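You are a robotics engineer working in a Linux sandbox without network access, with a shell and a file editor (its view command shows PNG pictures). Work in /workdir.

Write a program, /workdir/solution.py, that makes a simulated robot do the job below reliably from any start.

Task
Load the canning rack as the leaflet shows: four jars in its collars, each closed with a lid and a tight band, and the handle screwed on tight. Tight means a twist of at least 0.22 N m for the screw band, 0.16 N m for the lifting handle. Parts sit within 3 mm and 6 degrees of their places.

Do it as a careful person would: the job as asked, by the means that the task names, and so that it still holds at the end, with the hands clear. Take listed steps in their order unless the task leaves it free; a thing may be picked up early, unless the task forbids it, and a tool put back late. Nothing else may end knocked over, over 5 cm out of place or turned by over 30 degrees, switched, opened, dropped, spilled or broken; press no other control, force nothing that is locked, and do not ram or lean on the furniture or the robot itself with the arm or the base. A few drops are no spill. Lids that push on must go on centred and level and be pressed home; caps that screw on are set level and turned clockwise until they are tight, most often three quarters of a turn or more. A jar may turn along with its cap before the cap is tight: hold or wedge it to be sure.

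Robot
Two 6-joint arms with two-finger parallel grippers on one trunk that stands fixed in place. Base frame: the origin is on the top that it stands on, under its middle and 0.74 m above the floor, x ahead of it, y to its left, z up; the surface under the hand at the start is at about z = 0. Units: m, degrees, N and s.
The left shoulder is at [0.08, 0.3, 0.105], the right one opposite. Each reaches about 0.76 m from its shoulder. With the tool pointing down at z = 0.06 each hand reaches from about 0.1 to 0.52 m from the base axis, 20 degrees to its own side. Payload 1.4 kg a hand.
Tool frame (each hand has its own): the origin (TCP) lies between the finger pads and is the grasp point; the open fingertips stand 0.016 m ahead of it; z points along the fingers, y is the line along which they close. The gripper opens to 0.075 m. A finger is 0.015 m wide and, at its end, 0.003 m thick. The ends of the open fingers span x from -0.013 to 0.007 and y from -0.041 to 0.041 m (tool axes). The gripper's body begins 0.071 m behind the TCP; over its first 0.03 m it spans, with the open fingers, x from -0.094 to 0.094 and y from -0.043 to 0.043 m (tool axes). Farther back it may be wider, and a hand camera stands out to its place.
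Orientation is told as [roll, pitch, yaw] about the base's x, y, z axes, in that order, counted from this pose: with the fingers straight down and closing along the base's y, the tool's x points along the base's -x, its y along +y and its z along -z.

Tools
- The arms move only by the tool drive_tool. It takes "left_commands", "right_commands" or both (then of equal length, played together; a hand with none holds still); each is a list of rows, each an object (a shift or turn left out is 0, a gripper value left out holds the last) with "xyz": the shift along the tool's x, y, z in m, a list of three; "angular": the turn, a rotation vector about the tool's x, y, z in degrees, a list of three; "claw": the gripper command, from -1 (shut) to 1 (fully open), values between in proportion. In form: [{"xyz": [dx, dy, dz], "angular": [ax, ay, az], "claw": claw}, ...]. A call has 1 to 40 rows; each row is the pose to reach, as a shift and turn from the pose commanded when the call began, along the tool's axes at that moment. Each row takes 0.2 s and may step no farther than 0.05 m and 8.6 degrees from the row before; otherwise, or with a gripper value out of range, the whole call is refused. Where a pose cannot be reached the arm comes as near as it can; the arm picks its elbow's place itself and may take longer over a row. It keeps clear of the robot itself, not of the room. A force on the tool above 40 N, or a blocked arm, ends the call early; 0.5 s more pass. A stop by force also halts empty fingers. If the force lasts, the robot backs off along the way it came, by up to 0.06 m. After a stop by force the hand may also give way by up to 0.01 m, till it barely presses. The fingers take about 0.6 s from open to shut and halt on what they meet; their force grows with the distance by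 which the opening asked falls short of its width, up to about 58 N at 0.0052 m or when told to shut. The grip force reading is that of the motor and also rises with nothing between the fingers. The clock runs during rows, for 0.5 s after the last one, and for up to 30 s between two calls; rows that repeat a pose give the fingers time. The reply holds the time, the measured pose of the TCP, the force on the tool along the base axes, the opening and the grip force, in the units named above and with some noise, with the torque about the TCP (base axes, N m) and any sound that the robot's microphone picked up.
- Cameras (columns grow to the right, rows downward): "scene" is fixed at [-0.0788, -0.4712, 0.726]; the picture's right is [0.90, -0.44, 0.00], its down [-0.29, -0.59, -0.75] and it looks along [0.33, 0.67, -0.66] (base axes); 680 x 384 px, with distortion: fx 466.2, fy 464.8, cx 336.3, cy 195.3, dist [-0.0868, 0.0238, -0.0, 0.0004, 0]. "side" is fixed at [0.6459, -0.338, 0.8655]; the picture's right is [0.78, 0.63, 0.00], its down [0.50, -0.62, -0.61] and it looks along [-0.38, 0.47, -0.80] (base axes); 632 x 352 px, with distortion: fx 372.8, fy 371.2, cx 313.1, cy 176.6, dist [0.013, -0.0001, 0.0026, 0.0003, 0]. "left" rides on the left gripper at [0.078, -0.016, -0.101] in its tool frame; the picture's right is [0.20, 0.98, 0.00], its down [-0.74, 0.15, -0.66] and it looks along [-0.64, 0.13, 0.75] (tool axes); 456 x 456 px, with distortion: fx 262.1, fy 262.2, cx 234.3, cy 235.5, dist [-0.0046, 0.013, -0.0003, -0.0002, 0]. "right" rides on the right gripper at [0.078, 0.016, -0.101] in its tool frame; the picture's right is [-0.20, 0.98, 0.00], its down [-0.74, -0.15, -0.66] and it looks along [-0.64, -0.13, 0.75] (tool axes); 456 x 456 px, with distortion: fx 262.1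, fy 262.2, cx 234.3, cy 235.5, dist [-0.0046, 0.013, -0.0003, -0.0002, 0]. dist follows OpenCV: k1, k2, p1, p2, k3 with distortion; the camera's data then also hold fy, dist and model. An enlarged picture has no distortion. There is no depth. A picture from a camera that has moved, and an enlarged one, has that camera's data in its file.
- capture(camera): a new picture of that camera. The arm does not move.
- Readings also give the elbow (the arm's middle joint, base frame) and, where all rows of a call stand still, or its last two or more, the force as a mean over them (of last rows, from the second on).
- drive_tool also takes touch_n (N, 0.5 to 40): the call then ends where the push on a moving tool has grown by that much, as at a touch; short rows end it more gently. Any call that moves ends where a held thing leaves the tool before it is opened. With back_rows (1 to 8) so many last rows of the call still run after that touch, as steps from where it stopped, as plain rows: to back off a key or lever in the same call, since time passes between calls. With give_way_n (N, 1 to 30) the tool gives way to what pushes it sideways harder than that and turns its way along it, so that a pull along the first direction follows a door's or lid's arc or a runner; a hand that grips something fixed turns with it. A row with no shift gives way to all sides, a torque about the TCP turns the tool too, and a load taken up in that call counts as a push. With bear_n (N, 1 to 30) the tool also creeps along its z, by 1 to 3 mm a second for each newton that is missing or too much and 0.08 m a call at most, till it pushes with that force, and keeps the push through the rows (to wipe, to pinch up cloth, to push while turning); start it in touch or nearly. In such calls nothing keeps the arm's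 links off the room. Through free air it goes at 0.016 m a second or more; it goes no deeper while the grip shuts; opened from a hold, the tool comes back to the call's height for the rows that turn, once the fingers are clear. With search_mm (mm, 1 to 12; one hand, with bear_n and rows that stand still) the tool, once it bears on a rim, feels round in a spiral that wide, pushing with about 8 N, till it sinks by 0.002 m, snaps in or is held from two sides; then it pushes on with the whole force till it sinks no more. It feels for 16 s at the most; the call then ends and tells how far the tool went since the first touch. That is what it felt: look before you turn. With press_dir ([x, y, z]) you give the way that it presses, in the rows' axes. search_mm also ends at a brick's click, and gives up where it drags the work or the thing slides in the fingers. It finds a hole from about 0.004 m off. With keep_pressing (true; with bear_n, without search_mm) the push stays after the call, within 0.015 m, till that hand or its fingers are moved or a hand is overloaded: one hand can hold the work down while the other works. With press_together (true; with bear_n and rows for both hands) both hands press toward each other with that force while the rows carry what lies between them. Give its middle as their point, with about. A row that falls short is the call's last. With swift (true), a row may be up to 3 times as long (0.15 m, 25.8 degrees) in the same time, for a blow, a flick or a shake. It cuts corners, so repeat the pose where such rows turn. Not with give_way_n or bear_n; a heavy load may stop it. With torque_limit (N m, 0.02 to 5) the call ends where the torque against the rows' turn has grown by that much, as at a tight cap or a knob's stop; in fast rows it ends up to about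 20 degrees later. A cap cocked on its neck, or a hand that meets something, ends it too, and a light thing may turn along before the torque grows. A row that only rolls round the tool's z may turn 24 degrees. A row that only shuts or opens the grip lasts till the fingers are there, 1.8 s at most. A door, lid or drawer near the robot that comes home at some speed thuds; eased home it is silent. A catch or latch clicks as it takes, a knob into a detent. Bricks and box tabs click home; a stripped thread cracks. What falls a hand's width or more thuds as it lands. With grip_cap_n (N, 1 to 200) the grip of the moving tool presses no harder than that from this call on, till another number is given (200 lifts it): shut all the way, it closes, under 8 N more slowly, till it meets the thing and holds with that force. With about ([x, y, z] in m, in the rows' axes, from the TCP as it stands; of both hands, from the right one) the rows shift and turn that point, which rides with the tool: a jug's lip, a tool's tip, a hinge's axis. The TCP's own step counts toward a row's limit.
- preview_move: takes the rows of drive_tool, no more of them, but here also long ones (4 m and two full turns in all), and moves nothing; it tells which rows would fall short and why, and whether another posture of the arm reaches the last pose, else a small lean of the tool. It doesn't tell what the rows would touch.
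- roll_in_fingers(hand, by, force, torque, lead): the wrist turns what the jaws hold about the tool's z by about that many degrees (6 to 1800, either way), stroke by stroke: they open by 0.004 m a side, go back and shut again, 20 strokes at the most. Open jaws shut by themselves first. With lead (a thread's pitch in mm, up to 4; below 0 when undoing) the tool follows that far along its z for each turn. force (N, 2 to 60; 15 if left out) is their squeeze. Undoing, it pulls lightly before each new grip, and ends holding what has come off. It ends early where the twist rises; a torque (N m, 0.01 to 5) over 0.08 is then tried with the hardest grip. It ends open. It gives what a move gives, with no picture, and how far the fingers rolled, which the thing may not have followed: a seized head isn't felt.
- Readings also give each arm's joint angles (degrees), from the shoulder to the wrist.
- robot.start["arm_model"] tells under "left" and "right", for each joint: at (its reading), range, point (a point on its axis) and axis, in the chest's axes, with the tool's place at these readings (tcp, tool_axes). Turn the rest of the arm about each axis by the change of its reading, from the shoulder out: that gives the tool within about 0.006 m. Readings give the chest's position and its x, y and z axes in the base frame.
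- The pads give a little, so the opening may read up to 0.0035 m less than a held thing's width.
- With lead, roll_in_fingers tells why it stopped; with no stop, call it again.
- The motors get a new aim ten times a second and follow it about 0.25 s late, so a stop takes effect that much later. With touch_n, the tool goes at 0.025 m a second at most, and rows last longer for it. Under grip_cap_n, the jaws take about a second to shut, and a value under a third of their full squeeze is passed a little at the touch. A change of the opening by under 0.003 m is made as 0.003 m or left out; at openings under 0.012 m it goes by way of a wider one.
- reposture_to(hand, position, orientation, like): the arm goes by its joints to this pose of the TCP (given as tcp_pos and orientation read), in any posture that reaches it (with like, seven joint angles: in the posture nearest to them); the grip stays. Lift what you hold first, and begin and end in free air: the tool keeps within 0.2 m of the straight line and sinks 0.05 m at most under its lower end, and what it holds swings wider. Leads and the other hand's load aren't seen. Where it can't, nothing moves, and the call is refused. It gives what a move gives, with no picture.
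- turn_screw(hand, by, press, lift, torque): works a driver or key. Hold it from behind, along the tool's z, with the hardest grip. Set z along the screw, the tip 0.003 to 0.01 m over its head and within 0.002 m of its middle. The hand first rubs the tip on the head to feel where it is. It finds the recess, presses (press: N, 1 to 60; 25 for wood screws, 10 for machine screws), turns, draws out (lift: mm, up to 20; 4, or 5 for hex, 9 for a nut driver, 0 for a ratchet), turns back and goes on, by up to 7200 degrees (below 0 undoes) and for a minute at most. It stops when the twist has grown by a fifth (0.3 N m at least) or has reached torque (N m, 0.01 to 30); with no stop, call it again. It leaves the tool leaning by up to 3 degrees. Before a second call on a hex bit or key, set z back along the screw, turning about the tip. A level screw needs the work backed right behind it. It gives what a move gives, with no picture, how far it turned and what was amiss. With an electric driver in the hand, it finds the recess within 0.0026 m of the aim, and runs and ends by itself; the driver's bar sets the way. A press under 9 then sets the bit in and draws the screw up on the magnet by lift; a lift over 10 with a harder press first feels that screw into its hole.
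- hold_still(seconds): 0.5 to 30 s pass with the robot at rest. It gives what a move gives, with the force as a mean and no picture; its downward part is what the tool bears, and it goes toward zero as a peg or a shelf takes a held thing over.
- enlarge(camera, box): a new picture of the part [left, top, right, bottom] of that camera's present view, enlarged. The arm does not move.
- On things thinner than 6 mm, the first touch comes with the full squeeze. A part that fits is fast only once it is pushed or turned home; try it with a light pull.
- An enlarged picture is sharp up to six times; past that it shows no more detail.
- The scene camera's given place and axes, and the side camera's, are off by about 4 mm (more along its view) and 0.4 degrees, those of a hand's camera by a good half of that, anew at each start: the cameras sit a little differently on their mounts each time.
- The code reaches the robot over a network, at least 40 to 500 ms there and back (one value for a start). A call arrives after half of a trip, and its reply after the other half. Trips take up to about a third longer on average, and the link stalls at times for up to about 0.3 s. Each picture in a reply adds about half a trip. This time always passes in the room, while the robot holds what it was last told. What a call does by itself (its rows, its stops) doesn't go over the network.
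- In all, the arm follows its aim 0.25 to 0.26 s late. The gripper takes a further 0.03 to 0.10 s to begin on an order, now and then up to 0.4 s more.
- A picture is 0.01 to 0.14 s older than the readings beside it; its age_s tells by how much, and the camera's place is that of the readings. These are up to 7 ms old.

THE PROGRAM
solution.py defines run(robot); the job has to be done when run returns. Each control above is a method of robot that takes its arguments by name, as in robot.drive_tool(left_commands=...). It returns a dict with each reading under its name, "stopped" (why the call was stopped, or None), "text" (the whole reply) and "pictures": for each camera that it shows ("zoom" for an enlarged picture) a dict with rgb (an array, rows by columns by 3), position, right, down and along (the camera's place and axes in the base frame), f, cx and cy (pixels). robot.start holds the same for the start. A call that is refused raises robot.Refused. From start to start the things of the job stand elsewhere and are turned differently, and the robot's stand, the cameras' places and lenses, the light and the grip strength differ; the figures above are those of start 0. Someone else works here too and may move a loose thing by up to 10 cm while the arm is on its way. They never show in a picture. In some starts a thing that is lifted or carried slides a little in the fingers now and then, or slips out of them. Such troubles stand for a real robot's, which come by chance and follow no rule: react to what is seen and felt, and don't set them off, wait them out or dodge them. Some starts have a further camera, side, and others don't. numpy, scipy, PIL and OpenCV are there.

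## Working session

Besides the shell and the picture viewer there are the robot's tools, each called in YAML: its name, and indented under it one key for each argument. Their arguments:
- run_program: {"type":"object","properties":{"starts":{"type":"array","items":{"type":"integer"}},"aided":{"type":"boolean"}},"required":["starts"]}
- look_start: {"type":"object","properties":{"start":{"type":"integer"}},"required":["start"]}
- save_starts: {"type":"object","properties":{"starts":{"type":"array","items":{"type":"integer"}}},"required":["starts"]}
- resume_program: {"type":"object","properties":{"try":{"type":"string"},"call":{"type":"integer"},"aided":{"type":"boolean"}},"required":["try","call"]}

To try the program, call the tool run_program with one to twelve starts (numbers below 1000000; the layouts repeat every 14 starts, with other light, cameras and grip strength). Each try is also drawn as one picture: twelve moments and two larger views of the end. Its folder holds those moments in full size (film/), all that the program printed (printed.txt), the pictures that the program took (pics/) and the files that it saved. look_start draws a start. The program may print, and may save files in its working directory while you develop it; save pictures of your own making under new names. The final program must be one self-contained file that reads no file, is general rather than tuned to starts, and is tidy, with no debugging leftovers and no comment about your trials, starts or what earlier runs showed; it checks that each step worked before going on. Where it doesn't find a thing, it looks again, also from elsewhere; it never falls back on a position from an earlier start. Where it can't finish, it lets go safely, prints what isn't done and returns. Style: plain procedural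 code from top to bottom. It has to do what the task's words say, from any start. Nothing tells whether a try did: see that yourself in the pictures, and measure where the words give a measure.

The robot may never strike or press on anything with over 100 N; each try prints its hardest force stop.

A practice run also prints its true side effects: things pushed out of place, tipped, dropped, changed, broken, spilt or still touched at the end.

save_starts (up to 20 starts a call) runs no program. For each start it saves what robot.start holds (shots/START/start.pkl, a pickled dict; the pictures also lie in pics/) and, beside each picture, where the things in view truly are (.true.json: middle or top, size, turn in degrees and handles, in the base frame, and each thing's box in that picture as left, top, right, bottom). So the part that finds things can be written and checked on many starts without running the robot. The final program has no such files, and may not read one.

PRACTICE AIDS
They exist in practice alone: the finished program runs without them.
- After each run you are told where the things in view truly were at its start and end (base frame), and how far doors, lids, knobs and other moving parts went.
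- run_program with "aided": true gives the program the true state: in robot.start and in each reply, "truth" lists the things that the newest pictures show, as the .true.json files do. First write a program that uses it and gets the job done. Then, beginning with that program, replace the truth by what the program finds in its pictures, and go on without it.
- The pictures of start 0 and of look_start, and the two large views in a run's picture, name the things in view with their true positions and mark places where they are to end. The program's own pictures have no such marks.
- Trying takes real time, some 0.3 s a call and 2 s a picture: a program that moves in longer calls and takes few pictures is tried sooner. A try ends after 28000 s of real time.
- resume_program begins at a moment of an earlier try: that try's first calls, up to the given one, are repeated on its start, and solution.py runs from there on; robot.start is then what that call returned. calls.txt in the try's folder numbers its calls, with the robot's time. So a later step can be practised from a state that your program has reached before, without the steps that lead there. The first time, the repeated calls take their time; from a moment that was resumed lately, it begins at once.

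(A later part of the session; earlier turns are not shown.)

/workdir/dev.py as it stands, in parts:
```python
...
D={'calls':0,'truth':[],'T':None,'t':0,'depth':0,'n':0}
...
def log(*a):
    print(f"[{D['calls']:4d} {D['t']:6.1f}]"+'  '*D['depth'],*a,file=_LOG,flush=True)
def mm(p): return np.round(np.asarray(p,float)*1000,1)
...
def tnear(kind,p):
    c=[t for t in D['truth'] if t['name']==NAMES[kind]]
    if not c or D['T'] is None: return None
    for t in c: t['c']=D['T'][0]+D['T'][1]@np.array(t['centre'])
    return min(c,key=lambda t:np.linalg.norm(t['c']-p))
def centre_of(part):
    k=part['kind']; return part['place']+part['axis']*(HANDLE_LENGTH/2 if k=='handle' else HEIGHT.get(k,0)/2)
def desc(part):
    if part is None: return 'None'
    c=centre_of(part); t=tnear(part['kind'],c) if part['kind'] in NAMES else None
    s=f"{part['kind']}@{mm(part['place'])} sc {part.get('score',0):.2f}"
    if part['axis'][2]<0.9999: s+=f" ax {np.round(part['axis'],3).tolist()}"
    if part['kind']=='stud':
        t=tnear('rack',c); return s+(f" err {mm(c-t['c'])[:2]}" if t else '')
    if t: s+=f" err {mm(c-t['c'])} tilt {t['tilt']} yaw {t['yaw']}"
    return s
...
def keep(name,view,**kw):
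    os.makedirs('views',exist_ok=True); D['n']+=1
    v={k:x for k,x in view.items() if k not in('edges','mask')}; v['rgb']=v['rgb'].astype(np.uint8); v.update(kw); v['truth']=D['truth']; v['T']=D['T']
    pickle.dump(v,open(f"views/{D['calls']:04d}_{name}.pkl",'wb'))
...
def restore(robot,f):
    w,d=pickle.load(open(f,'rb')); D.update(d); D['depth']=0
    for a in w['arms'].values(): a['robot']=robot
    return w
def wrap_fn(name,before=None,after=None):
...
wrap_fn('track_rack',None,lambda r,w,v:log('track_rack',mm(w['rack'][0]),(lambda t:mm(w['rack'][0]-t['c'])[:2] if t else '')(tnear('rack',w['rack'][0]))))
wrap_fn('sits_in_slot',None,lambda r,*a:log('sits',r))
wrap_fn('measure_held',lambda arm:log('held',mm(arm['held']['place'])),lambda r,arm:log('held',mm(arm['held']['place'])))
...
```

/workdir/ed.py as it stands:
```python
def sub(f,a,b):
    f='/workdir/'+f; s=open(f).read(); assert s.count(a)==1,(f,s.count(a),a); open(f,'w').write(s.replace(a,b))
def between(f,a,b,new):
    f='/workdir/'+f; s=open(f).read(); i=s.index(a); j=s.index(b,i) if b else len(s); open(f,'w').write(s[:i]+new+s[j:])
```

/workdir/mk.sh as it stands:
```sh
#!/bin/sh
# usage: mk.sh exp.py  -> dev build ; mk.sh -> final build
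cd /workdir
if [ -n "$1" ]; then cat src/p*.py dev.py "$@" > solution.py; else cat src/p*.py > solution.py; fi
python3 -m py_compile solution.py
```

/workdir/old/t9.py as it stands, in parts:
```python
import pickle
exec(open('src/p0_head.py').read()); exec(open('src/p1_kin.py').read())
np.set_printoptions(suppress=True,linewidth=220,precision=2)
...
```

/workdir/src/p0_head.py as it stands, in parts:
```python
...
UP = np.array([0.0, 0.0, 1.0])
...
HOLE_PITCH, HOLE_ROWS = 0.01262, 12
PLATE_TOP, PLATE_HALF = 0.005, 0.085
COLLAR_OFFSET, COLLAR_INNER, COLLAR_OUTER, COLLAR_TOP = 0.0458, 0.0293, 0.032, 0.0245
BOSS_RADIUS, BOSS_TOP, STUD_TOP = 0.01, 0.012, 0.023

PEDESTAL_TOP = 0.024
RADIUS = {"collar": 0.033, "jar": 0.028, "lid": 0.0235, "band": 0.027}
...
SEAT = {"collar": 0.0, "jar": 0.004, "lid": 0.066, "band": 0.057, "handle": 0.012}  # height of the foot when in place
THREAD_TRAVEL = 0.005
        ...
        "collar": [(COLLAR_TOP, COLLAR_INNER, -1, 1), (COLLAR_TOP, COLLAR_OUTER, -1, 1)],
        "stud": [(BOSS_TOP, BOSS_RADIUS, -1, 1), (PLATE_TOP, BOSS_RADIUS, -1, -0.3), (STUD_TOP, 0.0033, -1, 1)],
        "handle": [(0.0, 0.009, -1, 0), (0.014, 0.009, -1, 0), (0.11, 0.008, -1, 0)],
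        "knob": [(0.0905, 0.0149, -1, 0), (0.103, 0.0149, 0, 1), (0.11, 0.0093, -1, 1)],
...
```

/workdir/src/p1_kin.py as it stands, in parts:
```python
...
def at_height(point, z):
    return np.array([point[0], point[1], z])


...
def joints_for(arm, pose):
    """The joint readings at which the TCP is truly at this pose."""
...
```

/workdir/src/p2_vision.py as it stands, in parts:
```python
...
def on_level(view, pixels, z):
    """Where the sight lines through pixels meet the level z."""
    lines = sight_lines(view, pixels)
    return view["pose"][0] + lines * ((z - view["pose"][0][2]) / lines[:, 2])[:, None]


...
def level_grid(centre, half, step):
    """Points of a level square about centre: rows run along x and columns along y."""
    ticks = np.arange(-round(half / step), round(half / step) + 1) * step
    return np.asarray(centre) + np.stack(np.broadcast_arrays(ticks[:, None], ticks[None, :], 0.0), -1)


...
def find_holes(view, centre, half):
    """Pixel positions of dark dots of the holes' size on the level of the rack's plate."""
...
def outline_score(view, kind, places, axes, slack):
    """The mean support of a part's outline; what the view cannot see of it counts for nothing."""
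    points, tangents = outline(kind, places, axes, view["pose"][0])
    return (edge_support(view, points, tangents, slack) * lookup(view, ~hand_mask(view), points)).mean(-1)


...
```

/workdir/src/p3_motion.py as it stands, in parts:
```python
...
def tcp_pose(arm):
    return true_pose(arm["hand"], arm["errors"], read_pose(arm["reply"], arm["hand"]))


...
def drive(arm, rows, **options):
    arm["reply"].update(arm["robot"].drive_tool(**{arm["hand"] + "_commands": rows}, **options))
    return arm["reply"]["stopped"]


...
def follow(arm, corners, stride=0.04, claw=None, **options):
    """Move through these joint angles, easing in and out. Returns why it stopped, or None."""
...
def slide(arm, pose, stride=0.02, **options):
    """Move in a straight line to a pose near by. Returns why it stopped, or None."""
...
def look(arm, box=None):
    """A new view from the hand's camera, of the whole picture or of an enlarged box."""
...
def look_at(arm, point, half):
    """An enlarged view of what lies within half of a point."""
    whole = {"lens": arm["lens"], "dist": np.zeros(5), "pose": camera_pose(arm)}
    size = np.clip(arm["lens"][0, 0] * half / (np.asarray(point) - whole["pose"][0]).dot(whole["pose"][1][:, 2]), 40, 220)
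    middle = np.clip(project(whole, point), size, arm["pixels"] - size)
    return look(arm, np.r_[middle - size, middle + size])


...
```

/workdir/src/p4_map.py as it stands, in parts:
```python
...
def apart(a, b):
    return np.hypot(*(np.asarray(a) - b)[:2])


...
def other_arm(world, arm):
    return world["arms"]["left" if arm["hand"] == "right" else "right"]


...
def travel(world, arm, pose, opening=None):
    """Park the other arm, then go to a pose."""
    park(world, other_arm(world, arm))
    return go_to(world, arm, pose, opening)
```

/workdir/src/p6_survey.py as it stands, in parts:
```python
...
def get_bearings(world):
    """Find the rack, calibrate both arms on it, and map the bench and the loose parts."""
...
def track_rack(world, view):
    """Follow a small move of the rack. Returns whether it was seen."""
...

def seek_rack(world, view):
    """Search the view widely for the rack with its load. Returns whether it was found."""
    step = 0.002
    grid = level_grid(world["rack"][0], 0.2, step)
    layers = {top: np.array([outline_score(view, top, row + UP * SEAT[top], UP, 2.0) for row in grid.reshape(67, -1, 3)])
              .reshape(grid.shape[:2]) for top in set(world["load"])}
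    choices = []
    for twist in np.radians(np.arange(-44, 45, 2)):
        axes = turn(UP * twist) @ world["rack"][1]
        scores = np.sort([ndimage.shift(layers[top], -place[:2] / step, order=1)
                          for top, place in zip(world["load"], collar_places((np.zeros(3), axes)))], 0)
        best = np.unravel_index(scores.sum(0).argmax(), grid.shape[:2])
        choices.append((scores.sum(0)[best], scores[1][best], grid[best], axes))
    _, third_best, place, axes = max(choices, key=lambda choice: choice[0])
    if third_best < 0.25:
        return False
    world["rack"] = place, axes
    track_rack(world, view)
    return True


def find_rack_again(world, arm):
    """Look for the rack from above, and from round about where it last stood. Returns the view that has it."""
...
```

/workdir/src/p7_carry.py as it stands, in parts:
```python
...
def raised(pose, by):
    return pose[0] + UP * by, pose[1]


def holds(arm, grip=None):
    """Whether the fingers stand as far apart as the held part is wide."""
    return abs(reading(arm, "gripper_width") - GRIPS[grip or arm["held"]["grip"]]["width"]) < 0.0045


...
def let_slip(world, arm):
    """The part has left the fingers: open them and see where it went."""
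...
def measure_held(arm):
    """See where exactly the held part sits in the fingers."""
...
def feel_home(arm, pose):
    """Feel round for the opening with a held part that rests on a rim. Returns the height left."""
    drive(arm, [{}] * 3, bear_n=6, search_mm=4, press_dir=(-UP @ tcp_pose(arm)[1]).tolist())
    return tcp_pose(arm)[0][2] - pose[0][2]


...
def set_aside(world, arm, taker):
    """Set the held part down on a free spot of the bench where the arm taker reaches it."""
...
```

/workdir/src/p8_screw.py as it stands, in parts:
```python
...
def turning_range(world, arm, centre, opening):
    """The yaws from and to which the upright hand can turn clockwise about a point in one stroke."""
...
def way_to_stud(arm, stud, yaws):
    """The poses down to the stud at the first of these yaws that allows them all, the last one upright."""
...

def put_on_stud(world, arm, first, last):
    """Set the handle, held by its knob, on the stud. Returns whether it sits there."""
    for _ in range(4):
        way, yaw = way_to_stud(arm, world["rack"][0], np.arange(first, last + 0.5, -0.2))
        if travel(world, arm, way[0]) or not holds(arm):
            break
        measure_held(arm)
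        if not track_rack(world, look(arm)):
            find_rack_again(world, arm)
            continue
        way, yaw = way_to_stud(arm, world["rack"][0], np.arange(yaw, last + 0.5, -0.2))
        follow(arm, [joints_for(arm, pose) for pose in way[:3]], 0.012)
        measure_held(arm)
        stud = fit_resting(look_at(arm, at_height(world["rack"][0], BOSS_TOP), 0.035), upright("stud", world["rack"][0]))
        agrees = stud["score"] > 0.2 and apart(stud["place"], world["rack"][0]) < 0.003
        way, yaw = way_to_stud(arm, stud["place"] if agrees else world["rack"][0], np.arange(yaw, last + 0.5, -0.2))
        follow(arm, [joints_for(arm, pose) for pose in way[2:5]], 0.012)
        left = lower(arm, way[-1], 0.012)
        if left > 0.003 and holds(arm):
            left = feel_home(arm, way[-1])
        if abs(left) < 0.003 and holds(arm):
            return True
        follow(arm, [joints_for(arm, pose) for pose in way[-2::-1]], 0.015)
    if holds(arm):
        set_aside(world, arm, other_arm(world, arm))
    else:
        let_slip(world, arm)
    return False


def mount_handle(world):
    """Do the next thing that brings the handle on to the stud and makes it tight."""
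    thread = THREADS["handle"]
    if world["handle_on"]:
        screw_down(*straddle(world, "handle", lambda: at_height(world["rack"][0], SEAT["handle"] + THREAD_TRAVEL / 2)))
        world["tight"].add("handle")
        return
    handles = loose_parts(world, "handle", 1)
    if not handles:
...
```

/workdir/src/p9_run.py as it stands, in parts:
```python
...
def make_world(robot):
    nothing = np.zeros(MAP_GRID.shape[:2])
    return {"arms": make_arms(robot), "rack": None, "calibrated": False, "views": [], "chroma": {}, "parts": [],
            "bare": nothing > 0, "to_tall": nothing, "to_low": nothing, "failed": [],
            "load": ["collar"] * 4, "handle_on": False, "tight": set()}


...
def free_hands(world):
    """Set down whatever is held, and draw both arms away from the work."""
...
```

```bash
cd /workdir && cut -c1-760 runs/033_start8/log.txt | grep -v '> l 2 ' | sed 's/left_tcp_pos.*//'
```

```text
[ 108  196.6]      > r 21 [ 116.5 -442.9  171.9] [-1.6, -9.1, -58.9] F [1.1, 0.0, -1.6] M [-0.05, 0.0, -0.03] w 0.0398 {} 
[ 109  199.3]      > l 9 [231.8  97.2 182.4] [-3.8, 2.9, 70.1] F [2.0, -1.0, 0.8] M [-0.03, 0.0, 0.0] w 0.029 {} 
[ 109  199.3]   held [-3.  0. 98.]
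[ 110  199.3]     fit knob@[241.3  75.6  88.4] sc 0.25 ax [-0.093, 0.108, 0.99] moved [-1.6 -3.8  0.3]
[ 110  199.3]     fit socket@[242.   75.9  88.4] sc 0.50 ax [-0.1, 0.104, 0.989] moved [0.1 0.1 0. ]
[ 110  199.3]   held [ 0.6 -0.4 98. ]
[ 111  199.3]   track_rack [242.1  79.1   0. ] [ 0.  -0.4]
[ 112  201.9]      > l 4 [238.2  93.1 157.1] [1.8, 0.1, 70.5] F [-2.1, 2.5, 0.6] M [-0.01, -0.01, -0.02] w 0.029 {} 
[ 112  201.9]   held [ 0.6 -0.4 98. ]
[ 113  201.9]     fit knob@[241.6  79.4  60.6] sc 0.27 ax [-0.025, 0.026, 0.999] moved [ 0.1 -0.1  0. ]
[ 113  201.9]     fit socket@[241.6  79.5  60.5] sc 0.67 ax [-0.025, 0.024, 0.999] moved [-0.   0.2 -0. ]
[ 113  201.9]   held [ 0.5 -0.5 98. ]
[ 114  201.9]   fit stud@[240.7  79.    0. ] sc 0.27 err [-1.4 -0.4] moved [-1.4 -0.1  0. ]
[ 115  204.4]      > l 4 [239.7  90.9 127.1] [3.7, -0.7, 70.4] F [1.2, -0.6, 0.6] M [0.03, 0.05, -0.03] w 0.029 {} 
[ 115  204.4]   lower to l [241.1  80.2 115. ] q [ -41.    0.  107.   77.    1. -111.] lean 1
[ 116  205.7]        > l 3 [239.8  89.7 125.9] [3.8, -0.8, 70.0] F [-1.5, 1.8, 0.3] M [0.02, 0.0, 0.01] w 0.029 {} 
[ 120  210.7]        > l 3 [239.1  90.3 113. ] [3.4, -0.7, 70.0] F [0.1, 0.1, 0.1] M [-0.03, 0.01, -0.04] w 0.029 {'touch_n': 6} stopped in row 3 (left hand): the force on the tool changed by as much as was asked; the c
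[ 120  210.7]   left -1.1 l [240.9  80.4 113.9] q [ -41.   -0.  107.   76.    1. -111.] lean 0 F [0.1, 0.1, 0.1] M [-0.03, 0.01, -0.04] w 0.029 g 29.3
[ 120  210.7] put_on_stud True l [240.9  80.4 113.9] q [ -41.   -0.  107.   76.    1. -111.] lean 0 F [0.1, 0.1, 0.1] M [-0.03, 0.01, -0.04] w 0.029 g 29.3
[ 121  227.8]    > l 3 [239.6  91.4 108.7] [2.6, 2.2, 70.5] F [1.7, -0.4, 8.1] M [-0.06, 0.02, -0.02] w 0.029 {'bear_n': 6, 'search_mm': 4} 
[ 121  227.8] time_s: 227.8 | 
[ 121  227.8] [ 0.8  1.6 -3.8]
[ 122  227.8] [{'name': 'canning rack', 'centre': [0.234, 0.077, 0.012], 'size': [0.17, 0.17, 0.024], 'yaw': -113.0, 'tilt': 0, 'foot_top_z': [0.0, 0.024]}, {'name': 'lifting handle', 'centre': [0.233, 0.077, 0.072], 'size': [0.03, 0.03, 0.11], 'yaw': -133.0, 'tilt': 0, 'foot_top_z': [0.017, 0.127]}]
[ 123  229.4]    > l 3 [239.9  99.  122.3] [4.2, -3.5, 70.2] F [-0.8, 1.9, -0.3] M [-0.02, -0.03, -0.01] w 0.0288 {} 
[ 123  229.4] lower to l [243.9  80.4 113.9] q [ -40.    0.  107.   76.    1. -110.] lean 0
[ 124  230.7]      > l 3 [241.5  90.1 125.5] [3.6, -0.9, 70.2] F [1.7, -1.7, 0.1] M [0.06, 0.02, 0.02] w 0.0288 {} 
[ 126  233.1]      > l 3 [241.6  90.  109.9] [3.3, -0.5, 69.8] F [1.4, -0.8, 1.2] M [0.06, -0.01, 0.02] w 0.0288 {'touch_n': 6} 
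[ 126  233.1] left -3.1 l [243.5  80.2 110.8] q [ -40.    0.  108.   75.    1. -110.] lean 1 F [1.4, -0.8, 1.2] M [0.06, -0.01, 0.02] w 0.0288 g 28.9
[ 127  250.8]    > l 3 [242.9  90.8 102.7] [2.9, 2.5, 69.8] F [-1.8, 0.1, 7.8] M [0.0, 0.02, 0.07] w 0.0288 {'bear_n': 6, 'search_mm': 4} 
[ 127  250.8] time_s: 250.8 | 
[ 127  250.8] [ 4.2  1.1 -9.9]
[ 128  250.8] [{'name': 'canning rack', 'centre': [0.235, 0.093, 0.012], 'size': [0.17, 0.17, 0.024], 'yaw': -113.0, 'tilt': 0, 'foot_top_z': [0.0, 0.024]}, {'name': 'lifting handle', 'centre': [0.236, 0.078, 0.067], 'size': [0.03, 0.03, 0.11], 'yaw': -134.0, 'tilt': 1, 'foot_top_z': [0.012, 0.122]}]
[ 129  252.4]    > l 3 [240.   97.6 123.5] [3.6, -3.1, 69.8] F [-1.1, 1.9, 0.3] M [-0.03, -0.02, -0.03] w 0.0288 {} 
[ 129  252.4] lower to l [240.9  78.9 113.9] q [ -41.    0.  107.   76.    1. -111.] lean 0
[ 130  253.7]      > l 3 [238.9  90.4 124.4] [3.5, -1.6, 70.1] F [0.4, 0.6, 0.0] M [0.05, 0.04, -0.01] w 0.0288 {} 
[ 134  258.3]      > l 3 [238.8  88.5 111.3] [3.3, -0.7, 69.8] F [1.0, -2.0, 1.4] M [0.02, 0.03, 0.02] w 0.0288 {'touch_n': 6} 
[ 134  258.3] left -1.7 l [240.5  78.6 112.2] q [ -41.    0.  108.   76.    1. -111.] lean 0 F [1.0, -2.0, 1.4] M [0.02, 0.03, 0.02] w 0.0288 g 28.4
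[ 135  276.0]    > l 3 [239.   87.6 101.6] [3.4, 2.7, 69.2] F [0.2, -2.8, 8.3] M [0.01, -0.03, 0.01] w 0.0288 {'bear_n': 6, 'search_mm': 4} 
[ 135  276.0] time_s: 276.0 | 
[ 135  276.0] [  0.2  -2.2 -11.2]
[ 136  276.0] [{'name': 'canning rack', 'centre': [0.235, 0.093, 0.012], 'size': [0.17, 0.17, 0.024], 'yaw': -113.0, 'tilt': 0, 'foot_top_z': [0.0, 0.024]}, {'name': 'lifting handle', 'centre': [0.232, 0.076, 0.066], 'size': [0.03, 0.03, 0.11], 'yaw': -134.0, 'tilt': 4, 'foot_top_z': [0.01, 0.123]}]
[ 137  277.6]    > l 3 [241.2  98.  123.1] [3.1, -3.5, 70.8] F [-1.9, 1.3, -0.3] M [-0.06, -0.01, 0.0] w 0.0288 {} 
[ 137  277.6] lower to l [240.9  84.9 113.9] q [ -40.   -1.  108.   76.    1. -110.] lean 0
[ 138  278.9]      > l 3 [239.8  95.4 125.3] [3.7, -1.1, 70.3] F [1.2, -1.8, 1.4] M [0.05, 0.02, -0.04] w 0.0288 {} 
[ 141  282.4]      > l 3 [238.6  94.2 110.6] [3.6, -0.6, 70.2] F [-0.3, -1.1, 0.9] M [0.06, 0.02, 0.01] w 0.0288 {'touch_n': 6} 
[ 141  282.4] left -2.4 l [240.5  84.5 111.5] q [ -40.   -1.  108.   76.    1. -110.] lean 1 F [-0.3, -1.1, 0.9] M [0.06, 0.02, 0.01] w 0.0288 g 29.1
[ 142  300.1]    > l 3 [237.8  93.  101.4] [3.3, 2.7, 70.1] F [-1.0, 1.1, 9.7] M [-0.08, -0.04, -0.03] w 0.0288 {'bear_n': 6, 'search_mm': 4} 
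[ 142  300.1] time_s: 300.1 | 
[ 142  300.1] [ -0.9   3.3 -11.2]
[ 143  300.1] [{'name': 'canning rack', 'centre': [0.235, 0.093, 0.012], 'size': [0.17, 0.17, 0.024], 'yaw': -113.0, 'tilt': 0, 'foot_top_z': [0.0, 0.024]}, {'name': 'lifting handle', 'centre': [0.232, 0.081, 0.067], 'size': [0.03, 0.03, 0.11], 'yaw': -133.0, 'tilt': 1, 'foot_top_z': [0.012, 0.122]}]
[ 143  300.1] END
```

```bash
cd /workdir && grep "time_s" runs/033_start8/log.txt | cut -c1-900 | head -2; cat > exp.py <<'E'
def main(robot):
    world=restore(robot,'/workdir/runs/031_start8/ckpt/107.pkl'); D['all']=True
    arm=world['arms']['left']
    first,last=turning_range(world, arm, at_height(world["rack"][0], SEAT["handle"] + 0.104), 0.046)
    global lower
    _lower=lower; S={}
    def spy(arm,pose,clear): S['pose']=pose; raise StopIteration
    lower=spy
    try: put_on_stud(world,arm,first,last)
    except StopIteration: pass
    lower=_lower; pose=S['pose']
    def truth():
        look_at(arm, at_height(world["rack"][0], BOSS_TOP), 0.035); log([(t['centre'],t['tilt']) for t in D['truth'] if 'lifting' in t['name'] or 'rack' in t['name']],mm(tcp_pose(arm)[0]-pose[0]))
    def feel():
        drive(arm, [{}] * 3, bear_n=4, search_mm=4, press_dir=(-UP @ tcp_pose(arm)[1]).tolist()); log(arm['reply']['text'].replace('\n',' | ')[-420:]); truth()
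        drive(arm,[{}]*5,bear_n=1); truth()
    for off in ([0.002,0,0],[0,-0.003,0],[0.0,0.004,0]):
        left=lower(arm,(pose[0]+off,pose[1]),0.012); truth()
        if left>0.002: feel()
        slide(arm,raised(tcp_pose(arm),0.015))
E
./mk.sh exp.py
```

```text
[ 121  227.8] time_s: 227.8 | left_tcp_pos: [0.2396, 0.0914, 0.1087] | left_orientation: [2.6, 2.2, 70.5] | left_contact_force: [1.7, -0.4, 8.1] | left_mean force: [0.63, 0.79, 7.52] | left_moment: [-0.06, 0.02, -0.02] | left_gripper_width: 0.029 | left_grasp_force: 29.0 | left_joint angles: [38.8, -1.7, 0.0, 110.5, 72.9, 87.1, 109.2] | left_elbow: [0.0691, 0.2921, 0.3692] | right_tcp_pos: [0.116, -0.4434, 0.1724] | right_orientation: [-1.5, -9.1, -59.2] | right_contact_force: [0.2, 0.1, 1.1] | right_mean force: [0.21, 0.61, -0.31] | right_moment: [-0.04, 0.03, 0.0] | right_gripper_width: 0.0398 | right_grasp_force: 0.0 | right_joint angles: [-66.2, -23.3, 0.0, 111.2, 82.8, 90.4, -7.0] | right_elbow: [0.0
[ 127  250.8] time_s: 250.8 | left_tcp_pos: [0.2429, 0.0908, 0.1027] | left_orientation: [2.9, 2.5, 69.8] | left_contact_force: [-1.8, 0.1, 7.8] | left_mean force: [-0.23, -0.79, 7.28] | left_moment: [0.0, 0.02, 0.07] | left_gripper_width: 0.0288 | left_grasp_force: 29.0 | left_joint angles: [38.2, -0.6, 0.0, 110.8, 71.8, 86.8, 107.9] | left_elbow: [0.0729, 0.289, 0.3689] | right_tcp_pos: [0.1161, -0.4434, 0.1724] | right_orientation: [-1.5, -9.1, -59.1] | right_contact_force: [0.1, 0.4, -0.1] | right_mean force: [0.18, 0.2, -0.13] | right_moment: [0.01, 0.04, 0.01] | right_gripper_width: 0.0398 | right_grasp_force: 0.0 | right_joint angles: [-66.2, -23.3, 0.0, 111.2, 82.8, 90.4, -7.0] | right_elbow: [0.0
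```

resume_program:
  try: "031_start8"
  call: 107
  aided: true

```text
start 8: the program ran to its end; ended at 245 s after 31 calls; force stops 0; side effects: cn handle is still touched; picture: runs/034_start8/film.png
truly, at the start (base frame, m): canning rack middle [0.234, 0.078, 0.012], turned -111.0 degrees; currant jelly jar middle [0.414, 0.221, 0.032], turned -172.0 degrees; sealing lid middle [0.287, 0.495, 0.026], turned -108.0 degrees; currant jelly jar middle [0.164, 0.241, 0.032], turned 177.0 degrees; sealing lid middle [0.261, 0.415, 0.026], turned -108.0 degrees; currant jelly jar middle [0.154, -0.176, 0.032], turned 20.0 degrees; sealing lid middle [0.257, -0.099, 0.026], turned -89.0 degrees; currant jelly jar middle [0.466, 0.064, 0.032], turned -70.0 degrees; sealing lid middle [0.259, -0.183, 0.026], turned -89.0 degrees; lifting handle middle [0.37, -0.17, 0.012], turned 60.0 degrees; screw band middle [0.271, 0.281, 0.007], turned -109.0 degrees; screw band middle [0.358, 0.329, 0.007], turned -5.0 degrees; screw band middle [0.498, -0.209, 0.007], turned 125.0 degrees; screw band middle [0.35, -0.235, 0.007], turned 131.0 degrees; enamel canning pot middle [0.585, -0.4, 0.083], turned -90.0 degrees; lid stand middle [0.274, 0.455, 0.012], turned -108.0 degrees
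truly, at the end (base frame, m): canning rack middle [0.244, 0.088, 0.012], turned -112.0 degrees; currant jelly jar middle [0.414, 0.221, 0.032], turned -172.0 degrees; sealing lid middle [0.287, 0.495, 0.026], turned -108.0 degrees; currant jelly jar middle [0.164, 0.241, 0.032], turned 177.0 degrees; sealing lid middle [0.261, 0.415, 0.026], turned -108.0 degrees; currant jelly jar middle [0.154, -0.176, 0.032], turned 20.0 degrees; sealing lid middle [0.257, -0.099, 0.026], turned -89.0 degrees; currant jelly jar middle [0.466, 0.064, 0.032], turned -70.0 degrees; sealing lid middle [0.259, -0.183, 0.026], turned -89.0 degrees; lifting handle middle [0.234, 0.081, 0.091], turned -134.0 degrees; screw band middle [0.271, 0.281, 0.007], turned -109.0 degrees; screw band middle [0.358, 0.329, 0.007], turned -5.0 degrees; screw band middle [0.498, -0.209, 0.007], turned 125.0 degrees; screw band middle [0.35, -0.235, 0.007], turned 131.0 degrees; lid stand middle [0.258, -0.141, 0.012], turned -89.0 degrees; handle stand middle [0.478, -0.106, 0.011], turned -103.0 degrees
```

```bash
cd /workdir && tail -n +14 runs/034_start8/log.txt | cut -c1-480 | grep -v '> l 2 '
```

```text
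[ 115  204.4]      > l 4 [240.1  90.8 126.7] [4.2, -0.8, 70.2] F [0.0, 0.7, 0.1] M [0.01, 0.04, -0.03] w 0.029 {} 
[ 115  204.4] lower to l [243.6  80.4 115. ] q [ -40.    1.  106.   77.    1. -110.] lean 1
[ 116  205.7]      > l 3 [241.7  90.  126. ] [3.8, -0.7, 70.3] F [0.5, -0.2, 1.2] M [0.05, 0.03, 0.02] w 0.029 {} 
[ 117  207.4]      > l 3 [240.3  90.4 113.1] [3.9, -0.7, 70.2] F [1.0, 0.3, 0.1] M [0.02, 0.08, 0.0] w 0.029 {'touch_n': 6} stopped in row 3 (left hand): the force on the tool changed by as much as was asked; the c
[ 117  207.4] left -1.1 l [242.1  80.6 113.9] q [ -40.    0.  107.   77.    1. -110.] lean 1 F [1.0, 0.3, 0.1] M [0.02, 0.08, 0.0] w 0.029 g 29.1
[ 118  207.4] [([0.234, 0.077, 0.012], 0), ([0.234, 0.077, 0.072], 0)] [ 0.5  0.2 -1.1]
[ 119  209.0]    > l 3 [242.2  90.8 126.8] [3.7, -1.0, 70.2] F [0.4, -0.3, -0.3] M [-0.01, -0.03, 0.0] w 0.029 {} 
[ 119  209.0] lower to l [241.6  77.4 115. ] q [ -41.    1.  106.   77.    1. -111.] lean 1
[ 120  210.3]      > l 3 [240.4  87.4 127.4] [3.6, -1.0, 70.1] F [-0.9, 1.1, -0.5] M [0.04, -0.06, -0.02] w 0.029 {} 
[ 123  214.0]      > l 3 [238.7  85.6 117.9] [3.9, -0.1, 70.2] F [-1.9, 1.1, 0.0] M [-0.02, 0.04, 0.01] w 0.029 {'touch_n': 6} stopped in row 3 (left hand): the force on the tool changed by as much as was asked; the c
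[ 124  215.2]      > l 3 [238.2  85.7 117.4] [3.9, -0.2, 70.1] F [-1.4, 1.1, 0.0] M [-0.04, 0.04, 0.02] w 0.029 {'touch_n': 6} stopped in row 3 (left hand): the force on the tool changed by as much as was asked; the c
[ 124  215.2] left 3.2 l [239.8  75.7 118.2] q [ -41.    1.  106.   77.    1. -111.] lean 1 F [-1.4, 1.1, 0.0] M [-0.04, 0.04, 0.02] w 0.029 g 29.7
[ 125  215.2] [([0.236, 0.08, 0.012], 0), ([0.233, 0.074, 0.077], 3)] [-1.8 -4.7  3.2]
[ 126  232.8]    > l 3 [243.1  96.3 110.6] [4.9, 0.0, 69.7] F [-2.4, 3.6, 7.2] M [-0.28, -0.32, -0.01] w 0.029 {'bear_n': 4, 'search_mm': 4} 
[ 126  232.8] .03, 0.0] | right_gripper_width: 0.0398 | right_grasp_force: 0.1 | right_joint angles: [-66.2, -23.1, 0.0, 111.1, 82.8, 90.5, -7.0] | right_elbow: [0.0261, -0.223, 0.3482] | left joints allow a turn about the tool's z of: [240.0, 0.0] | the left tool went since the first touch: [0.0048, 0.0112, -0.0067] | chest position: [0.0001, -0.0001, 0.105] | chest axes: [[1.0, 0.0, 0.0001], [0.0, 1.0, 0.0], [-0.0001, 0.0, 1.0]]
[ 127  232.8] [([0.237, 0.084, 0.012], 0), ([0.237, 0.084, 0.072], 0)] [ 3.7  6.5 -3.8]
[ 128  234.8]    > l 5 [243.3  96.4 110.8] [4.9, -0.1, 69.7] F [-2.7, 2.0, 5.1] M [-0.19, -0.26, -0.01] w 0.029 {'bear_n': 1} 
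[ 129  234.8] [([0.237, 0.084, 0.012], 0), ([0.237, 0.084, 0.072], 0)] [ 3.9  6.6 -3.6]
[ 130  236.4]    > l 3 [249.4  96.2 122. ] [3.8, -1.3, 70.3] F [-0.1, 1.1, -0.6] M [-0.05, -0.01, 0.0] w 0.029 {} 
[ 130  236.4] lower to l [241.6  84.4 115. ] q [ -40.   -0.  107.   77.    1. -110.] lean 1
[ 131  237.7]      > l 3 [240.5  94.7 126.5] [3.9, -1.0, 70.2] F [0.1, 0.0, -0.3] M [-0.03, -0.06, -0.04] w 0.029 {} 
[ 136  243.7]      > l 3 [238.1  92.5 115.2] [3.6, -0.3, 70.7] F [-1.2, 1.2, 0.7] M [-0.02, -0.04, -0.01] w 0.029 {'touch_n': 6} stopped in row 3 (left hand): the force on the tool changed by as much as was asked; the c
[ 136  243.7] left 1.1 l [239.9  82.7 116.1] q [ -40.   -1.  108.   77.    1. -111.] lean 1 F [-1.2, 1.2, 0.7] M [-0.02, -0.04, -0.01] w 0.029 g 28.6
[ 137  243.7] [([0.244, 0.088, 0.012], 0), ([0.234, 0.081, 0.077], 3)] [-1.7  2.3  1.1]
[ 138  245.3]    > l 3 [238.8  92.7 129.2] [3.6, -0.4, 70.7] F [0.3, -0.1, -0.2] M [-0.01, -0.02, 0.01] w 0.029 {} 
[ 138  245.3] END
```

```bash
cd /workdir && python3 - <<'E'
from ed import *
sub('src/p0_head.py','''        "stud": [(BOSS_TOP, BOSS_RADIUS, -1, 1), (PLATE_TOP, BOSS_RADIUS, -1, -0.3), (STUD_TOP, 0.0033, -1, 1)],
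''','')
sub('src/p0_head.py','BOSS_RADIUS, BOSS_TOP, STUD_TOP = 0.01, 0.012, 0.023\n\n','BOSS_RADIUS, STUD_TOP = 0.01, 0.023\n')
sub('src/p7_carry.py','''press_dir=(-UP @ tcp_pose(arm)[1]).tolist())
''','''press_dir=(-UP @ tcp_pose(arm)[1]).tolist())
    drive(arm, [{}] * 8, give_way_n=1)
''')
sub('src/p7_carry.py','bear_n=6, search_mm=4','bear_n=4, search_mm=4')
sub('src/p6_survey.py','''def seek_rack(world, view):''','''def track_stud(world, view):
    """Find the rack's middle exactly, from the holes round the stud. Returns whether they were seen."""
    place, axes = world["rack"]
    pixels = find_holes(view, place, 0.04)
    if len(pixels) < 4:
        return False
    offsets = ((on_level(view, pixels, PLATE_TOP) - place) @ axes)[:, :2] % HOLE_PITCH - HOLE_PITCH / 2
    agreeing = max((np.linalg.norm(offsets - offset, axis=1) < 0.0015 for offset in offsets), key=sum)
    if agreeing.sum() >= 4:
        world["rack"] = place + axes[:, :2] @ offsets[agreeing].mean(0), axes
    return agreeing.sum() >= 4


def seek_rack(world, view):''')
between('src/p8_screw.py','def put_on_stud(','def mount_handle(','''def sits_on_stud(world, arm, pose):
    """Whether the held handle has sunk to this pose and its socket is seen right over the stud."""
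    view = look_at(arm, world["rack"][0], 0.045)
    track_stud(world, view)
    seat = at_height(world["rack"][0], SEAT["handle"] + THREAD_TRAVEL)
    places = level_grid(seat, 0.01, 0.0005).reshape(-1, 3)
    scores = outline_score({**view, "held": None}, "socket", places, UP, 1.5)
    return tcp_pose(arm)[0][2] < pose[0][2] + 0.004 and scores.max() > 0.25 and apart(places[scores.argmax()], seat) < 0.0018


def put_on_stud(world, arm, first, last):
    """Set the handle, held by its knob, on the stud. Returns whether it sits there."""
    for _ in range(4):
        way, yaw = way_to_stud(arm, world["rack"][0], np.arange(first, last + 0.5, -0.2))
        if travel(world, arm, way[0]) or not holds(arm):
            break
        measure_held(arm)
        if not track_rack(world, look(arm)):
            find_rack_again(world, arm)
            continue
        way, yaw = way_to_stud(arm, world["rack"][0], np.arange(yaw, last + 0.5, -0.2))
        follow(arm, [joints_for(arm, pose) for pose in way[:4]], 0.012)
        measure_held(arm)
        track_stud(world, look_at(arm, world["rack"][0], 0.045))
        way, yaw = way_to_stud(arm, world["rack"][0], np.arange(yaw, last + 0.5, -0.2))
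        lower(arm, way[-1], 0.012)
        if holds(arm) and sits_on_stud(world, arm, way[-1]):
            return True
        if holds(arm) and feel_home(arm, way[-1]) < 0.004 and sits_on_stud(world, arm, way[-1]):
            return True
        follow(arm, [joints_for(arm, pose) for pose in [raised(tcp_pose(arm), 0.015)] + way[-3::-1]], 0.015)
    if holds(arm):
        set_aside(world, arm, other_arm(world, arm))
    else:
        let_slip(world, arm)
    return False


''')
sub('dev.py',"wrap_fn('sits_in_slot'","""wrap_fn('track_stud',None,lambda r,w,v:(log('track_stud',r,mm(w['rack'][0]),(lambda t:mm(w['rack'][0]-t['c'])[:2] if t else '')(tnear('rack',w['rack'][0]))),keep('stud',v,rack=w['rack'])))
wrap_fn('sits_on_stud',None,lambda r,*a:log('sits_on_stud',r,[(t['centre'],t['tilt']) for t in D['truth'] if 'lifting' in t['name'] or 'rack' in t['name']]))
wrap_fn('sits_in_slot'""")
sub('dev.py',"    c=centre_of(part); t=","    part={**part,'kind':{'knob':'handle','socket':'handle'}.get(part['kind'],part['kind'])}\n    c=centre_of(part); t=")
E
cat > exp.py <<'E'
def main(robot):
    world=make_world(robot); get_bearings(world)
    for _ in range(5):
        if 'handle' in world['tight']: break
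        try: mount_handle(world)
        except RuntimeError: log(traceback.format_exc()[-600:]); free_hands(world)
    free_hands(world)
E
./mk.sh exp.py
```

```text
(no output)
```

run_program:
  starts: [8,2,1,10,0,4]
  aided: true

```text
start 8: the program ran to its end; ended at 168 s after 89 calls; force stops 0; side effects: none; picture: runs/035_start8/film.png
truly, at the start (base frame, m): canning rack middle [0.234, 0.078, 0.012], turned -111.0 degrees; currant jelly jar middle [0.414, 0.221, 0.032], turned -172.0 degrees; sealing lid middle [0.287, 0.495, 0.026], turned -108.0 degrees; currant jelly jar middle [0.164, 0.241, 0.032], turned 177.0 degrees; sealing lid middle [0.261, 0.415, 0.026], turned -108.0 degrees; currant jelly jar middle [0.154, -0.176, 0.032], turned 20.0 degrees; sealing lid middle [0.257, -0.099, 0.026], turned -89.0 degrees; currant jelly jar middle [0.466, 0.064, 0.032], turned -70.0 degrees; sealing lid middle [0.259, -0.183, 0.026], turned -89.0 degrees; lifting handle middle [0.37, -0.17, 0.012], turned 60.0 degrees; screw band middle [0.271, 0.281, 0.007], turned -109.0 degrees; screw band middle [0.358, 0.329, 0.007], turned -5.0 degrees; screw band middle [0.498, -0.209, 0.007], turned 125.0 degrees; screw band middle [0.35, -0.235, 0.007], turned 131.0 degrees; enamel canning pot middle [0.585, -0.4, 0.083], turned -90.0 degrees; lid stand middle [0.274, 0.455, 0.012], turned -108.0 degrees
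truly, at the end (base frame, m): canning rack middle [0.234, 0.078, 0.012], turned -111.0 degrees; currant jelly jar middle [0.414, 0.221, 0.032], turned -172.0 degrees; sealing lid middle [0.287, 0.495, 0.026], turned -108.0 degrees; currant jelly jar middle [0.164, 0.241, 0.032], turned 177.0 degrees; sealing lid middle [0.261, 0.415, 0.026], turned -108.0 degrees; currant jelly jar middle [0.154, -0.176, 0.032], turned 20.0 degrees; sealing lid middle [0.257, -0.099, 0.026], turned -89.0 degrees; currant jelly jar middle [0.466, 0.064, 0.032], turned -70.0 degrees; sealing lid middle [0.259, -0.183, 0.026], turned -89.0 degrees; lifting handle middle [0.37, -0.17, 0.012], turned 60.0 degrees; screw band middle [0.271, 0.281, 0.007], turned -109.0 degrees; screw band middle [0.358, 0.329, 0.007], turned -5.0 degrees; screw band middle [0.498, -0.209, 0.007], turned 125.0 degrees; lid stand middle [0.274, 0.455, 0.012], turned -108.0 degrees; lid stand middle [0.258, -0.141, 0.012], turned -89.0 degrees

start 2: the program ran to its end; ended at 247 s after 136 calls; force stops 0; side effects: none; picture: runs/035_start2/film.png
truly, at the start (base frame, m): canning rack middle [0.191, -0.145, 0.012], turned -167.0 degrees; currant jelly jar middle [0.104, 0.011, 0.032], turned -24.0 degrees; sealing lid middle [0.25, 0.094, 0.026], turned -88.0 degrees; currant jelly jar middle [0.361, 0.169, 0.032], turned 163.0 degrees; sealing lid middle [0.252, 0.01, 0.026], turned -88.0 degrees; currant jelly jar middle [0.339, -0.217, 0.032], turned 105.0 degrees; sealing lid middle [0.281, -0.464, 0.026], turned -79.0 degrees; currant jelly jar middle [0.132, -0.449, 0.032], turned 130.0 degrees; sealing lid middle [0.298, -0.547, 0.026], turned -79.0 degrees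; lifting handle middle [0.337, -0.157, 0.012], turned -110.0 degrees; screw band middle [0.442, -0.103, 0.007], turned -102.0 degrees; screw band middle [0.452, 0.056, 0.007], turned -34.0 degrees; screw band middle [0.345, -0.348, 0.007], turned 8.0 degrees; screw band middle [0.461, -0.503, 0.007], turned 36.0 degrees; handle stand middle [0.44, -0.365, 0.011], turned -90.0 degrees; stoneware crock middle [0.585, 0.3, 0.076], turned -90.0 degrees
truly, at the end (base frame, m): canning rack middle [0.191, -0.145, 0.012], turned -167.0 degrees; currant jelly jar middle [0.104, 0.011, 0.032], turned -24.0 degrees; sealing lid middle [0.25, 0.094, 0.026], turned -88.0 degrees; currant jelly jar middle [0.361, 0.169, 0.032], turned 163.0 degrees; sealing lid middle [0.252, 0.01, 0.026], turned -88.0 degrees; currant jelly jar middle [0.339, -0.217, 0.032], turned 105.0 degrees; sealing lid middle [0.281, -0.464, 0.026], turned -79.0 degrees; currant jelly jar middle [0.132, -0.449, 0.032], turned 130.0 degrees; sealing lid middle [0.298, -0.547, 0.026], turned -79.0 degrees; lifting handle middle [0.337, -0.157, 0.012], turned -110.0 degrees; screw band middle [0.442, -0.103, 0.007], turned -102.0 degrees; screw band middle [0.452, 0.056, 0.007], turned -34.0 degrees; screw band middle [0.345, -0.348, 0.007], turned 8.0 degrees; screw band middle [0.461, -0.503, 0.007], turned 36.0 degrees; lid stand middle [0.289, -0.505, 0.012], turned -79.0 degrees; lid stand middle [0.251, 0.052, 0.012], turned -88.0 degrees

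start 1: the program ran to its end; ended at 384 s after 208 calls; force stops 0; side effects: none; picture: runs/035_start1/film.png
truly, at the start (base frame, m): canning rack middle [0.297, 0.204, 0.012], turned -90.0 degrees; currant jelly jar middle [0.152, 0.36, 0.032], turned -1.0 degrees; sealing lid middle [0.134, 0.548, 0.026], turned -56.0 degrees; currant jelly jar middle [0.39, 0.492, 0.032], turned 164.0 degrees; sealing lid middle [0.181, 0.478, 0.026], turned -56.0 degrees; currant jelly jar middle [0.146, -0.17, 0.032], turned -65.0 degrees; sealing lid middle [0.353, 0.002, 0.026], turned -92.0 degrees; currant jelly jar middle [0.122, 0.14, 0.032], turned -29.0 degrees; sealing lid middle [0.35, -0.082, 0.026], turned -92.0 degrees; lifting handle middle [0.42, -0.265, 0.012], turned -64.0 degrees; screw band middle [0.399, 0.36, 0.007], turned -80.0 degrees; screw band middle [0.47, 0.179, 0.007], turned -17.0 degrees; screw band middle [0.181, 0.009, 0.007], turned 22.0 degrees; screw band middle [0.367, -0.195, 0.007], turned -83.0 degrees; enamel canning pot middle [0.589, -0.309, 0.083], turned -89.0 degrees; canning leaflet middle [0.637, 0.185, 0.133], turned -90.0 degrees
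truly, at the end (base frame, m): canning rack middle [0.295, 0.203, 0.012], turned -90.0 degrees; currant jelly jar middle [0.152, 0.36, 0.032], turned -1.0 degrees; sealing lid middle [0.134, 0.548, 0.026], turned -56.0 degrees; currant jelly jar middle [0.39, 0.492, 0.032], turned 164.0 degrees; sealing lid middle [0.181, 0.478, 0.026], turned -56.0 degrees; currant jelly jar middle [0.146, -0.17, 0.032], turned -65.0 degrees; sealing lid middle [0.353, 0.002, 0.026], turned -92.0 degrees; currant jelly jar middle [0.122, 0.14, 0.032], turned -29.0 degrees; sealing lid middle [0.35, -0.082, 0.026], turned -92.0 degrees; lifting handle middle [0.295, 0.203, 0.067], turned 1.0 degrees; screw band middle [0.399, 0.36, 0.007], turned -80.0 degrees; screw band middle [0.47, 0.179, 0.007], turned -17.0 degrees; screw band middle [0.181, 0.009, 0.007], turned 22.0 degrees; screw band middle [0.367, -0.195, 0.007], turned -83.0 degrees; lid stand middle [0.158, 0.513, 0.012], turned -56.0 degrees; lid stand middle [0.352, -0.04, 0.012], turned -92.0 degrees

start 10: the program ran to its end; ended at 388 s after 229 calls; force stops 0; side effects: none; picture: runs/035_start10/film.png
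truly, at the start (base frame, m): canning rack middle [0.246, -0.21, 0.012], turned -154.0 degrees; currant jelly jar middle [0.448, -0.111, 0.032], turned -121.0 degrees; sealing lid middle [0.323, 0.091, 0.026], turned -112.0 degrees; currant jelly jar middle [0.167, 0.043, 0.032], turned 127.0 degrees; sealing lid middle [0.292, 0.013, 0.026], turned -112.0 degrees; currant jelly jar middle [0.308, -0.469, 0.032], turned 15.0 degrees; sealing lid middle [0.294, -0.571, 0.026], turned -95.0 degrees; currant jelly jar middle [0.205, -0.776, 0.032], turned 83.0 degrees; sealing lid middle [0.286, -0.654, 0.026], turned -95.0 degrees; lifting handle middle [0.283, -0.756, 0.012], turned -111.0 degrees; screw band middle [0.076, -0.121, 0.007], turned -116.0 degrees; screw band middle [0.433, -0.312, 0.007], turned -27.0 degrees; screw band middle [0.131, -0.555, 0.007], turned 111.0 degrees; screw band middle [0.521, -0.59, 0.007], turned 15.0 degrees; handle stand middle [0.44, -0.465, 0.011], turned -90.0 degrees; stoneware crock middle [0.585, 0.2, 0.076], turned -90.0 degrees
truly, at the end (base frame, m): canning rack middle [0.246, -0.21, 0.012], turned -154.0 degrees; currant jelly jar middle [0.448, -0.111, 0.032], turned -121.0 degrees; sealing lid middle [0.323, 0.091, 0.026], turned -112.0 degrees; currant jelly jar middle [0.167, 0.043, 0.032], turned 127.0 degrees; sealing lid middle [0.292, 0.013, 0.026], turned -112.0 degrees; currant jelly jar middle [0.308, -0.469, 0.032], turned 15.0 degrees; sealing lid middle [0.294, -0.571, 0.026], turned -95.0 degrees; currant jelly jar middle [0.205, -0.776, 0.032], turned 83.0 degrees; sealing lid middle [0.286, -0.654, 0.026], turned -95.0 degrees; lifting handle middle [0.283, -0.756, 0.012], turned -111.0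 degrees; screw band middle [0.076, -0.121, 0.007], turned -116.0 degrees; screw band middle [0.433, -0.312, 0.007], turned -27.0 degrees; screw band middle [0.131, -0.555, 0.007], turned 111.0 degrees; screw band middle [0.521, -0.59, 0.007], turned 15.0 degrees; lid stand middle [0.29, -0.612, 0.012], turned -95.0 degrees; lid stand middle [0.307, 0.052, 0.012], turned -112.0 degrees

start 0: the program ran to its end; ended at 510 s after 235 calls; force stops 0; side effects: none; picture: runs/035_start0/film.png
truly, at the start (base frame, m): canning rack middle [0.3, 0.2, 0.012], turned -90.0 degrees; currant jelly jar middle [0.072, 0.461, 0.032], turned -176.0 degrees; sealing lid middle [0.221, 0.529, 0.026], turned -92.0 degrees; currant jelly jar middle [0.366, 0.544, 0.032], turned 24.0 degrees; sealing lid middle [0.218, 0.445, 0.026], turned -92.0 degrees; currant jelly jar middle [0.303, 0.015, 0.032], turned -83.0 degrees; sealing lid middle [0.28, -0.097, 0.026], turned -90.0 degrees; currant jelly jar middle [0.383, -0.093, 0.032], turned -93.0 degrees; sealing lid middle [0.28, -0.181, 0.026], turned -90.0 degrees; lifting handle middle [0.474, 0.146, 0.012], turned 7.0 degrees; screw band middle [0.435, 0.324, 0.007], turned 177.0 degrees; screw band middle [0.171, 0.342, 0.007], turned 177.0 degrees; screw band middle [0.103, 0.089, 0.007], turned 105.0 degrees; screw band middle [0.538, -0.026, 0.007], turned 17.0 degrees; enamel canning pot middle [0.585, -0.3, 0.083], turned -90.0 degrees; canning leaflet middle [0.62, 0.317, 0.133], turned -84.0 degrees
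truly, at the end (base frame, m): canning rack middle [0.299, 0.198, 0.012], turned -90.0 degrees; currant jelly jar middle [0.072, 0.461, 0.032], turned -176.0 degrees; sealing lid middle [0.221, 0.529, 0.026], turned -92.0 degrees; currant jelly jar middle [0.366, 0.544, 0.032], turned 24.0 degrees; sealing lid middle [0.218, 0.445, 0.026], turned -92.0 degrees; currant jelly jar middle [0.303, 0.015, 0.032], turned -83.0 degrees; sealing lid middle [0.28, -0.097, 0.026], turned -90.0 degrees; currant jelly jar middle [0.383, -0.093, 0.032], turned -93.0 degrees; sealing lid middle [0.28, -0.181, 0.026], turned -90.0 degrees; lifting handle middle [0.299, 0.198, 0.067], turned -115.0 degrees; screw band middle [0.435, 0.324, 0.007], turned 177.0 degrees; screw band middle [0.171, 0.342, 0.007], turned 177.0 degrees; screw band middle [0.103, 0.089, 0.007], turned 105.0 degrees; screw band middle [0.538, -0.026, 0.007], turned 17.0 degrees; lid stand middle [0.22, 0.487, 0.012], turned -92.0 degrees; lid stand middle [0.28, -0.139, 0.012], turned -90.0 degrees

start 4: the program ran to its end; ended at 360 s after 175 calls; force stops 0; side effects: none; picture: runs/035_start4/film.png
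truly, at the start (base frame, m): canning rack middle [0.328, 0.231, 0.012], turned -4.0 degrees; currant jelly jar middle [0.124, 0.168, 0.032], turned 58.0 degrees; sealing lid middle [0.3, 0.453, 0.026], turned -98.0 degrees; currant jelly jar middle [0.183, 0.374, 0.032], turned 57.0 degrees; sealing lid middle [0.288, 0.37, 0.026], turned -98.0 degrees; currant jelly jar middle [0.083, -0.061, 0.032], turned 176.0 degrees; sealing lid middle [0.273, -0.08, 0.026], turned -115.0 degrees; currant jelly jar middle [0.398, -0.165, 0.032], turned 87.0 degrees; sealing lid middle [0.238, -0.157, 0.026], turned -115.0 degrees; lifting handle middle [0.146, -0.182, 0.012], turned 178.0 degrees; screw band middle [0.07, 0.466, 0.007], turned -37.0 degrees; screw band middle [0.421, 0.467, 0.007], turned 97.0 degrees; screw band middle [0.207, 0.044, 0.007], turned -105.0 degrees; screw band middle [0.55, -0.085, 0.007], turned 163.0 degrees; lid stand middle [0.294, 0.412, 0.012], turned -98.0 degrees; enamel canning pot middle [0.585, -0.3, 0.083], turned -90.0 degrees
truly, at the end (base frame, m): canning rack middle [0.328, 0.229, 0.012], turned -4.0 degrees; currant jelly jar middle [0.124, 0.168, 0.032], turned 58.0 degrees; sealing lid middle [0.3, 0.453, 0.026], turned -98.0 degrees; currant jelly jar middle [0.183, 0.374, 0.032], turned 57.0 degrees; sealing lid middle [0.288, 0.37, 0.026], turned -98.0 degrees; currant jelly jar middle [0.083, -0.061, 0.032], turned 176.0 degrees; sealing lid middle [0.273, -0.08, 0.026], turned -115.0 degrees; currant jelly jar middle [0.398, -0.165, 0.032], turned 87.0 degrees; sealing lid middle [0.238, -0.157, 0.026], turned -115.0 degrees; lifting handle middle [0.328, 0.229, 0.067], turned 5.0 degrees; screw band middle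 [0.07, 0.466, 0.007], turned -37.0 degrees; screw band middle [0.421, 0.467, 0.007], turned 97.0 degrees; screw band middle [0.207, 0.044, 0.007], turned -105.0 degrees; screw band middle [0.55, -0.085, 0.007], turned 163.0 degrees; lid stand middle [0.294, 0.412, 0.012], turned -98.0 degrees; lid stand middle [0.256, -0.119, 0.012], turned -115.0 degrees
```

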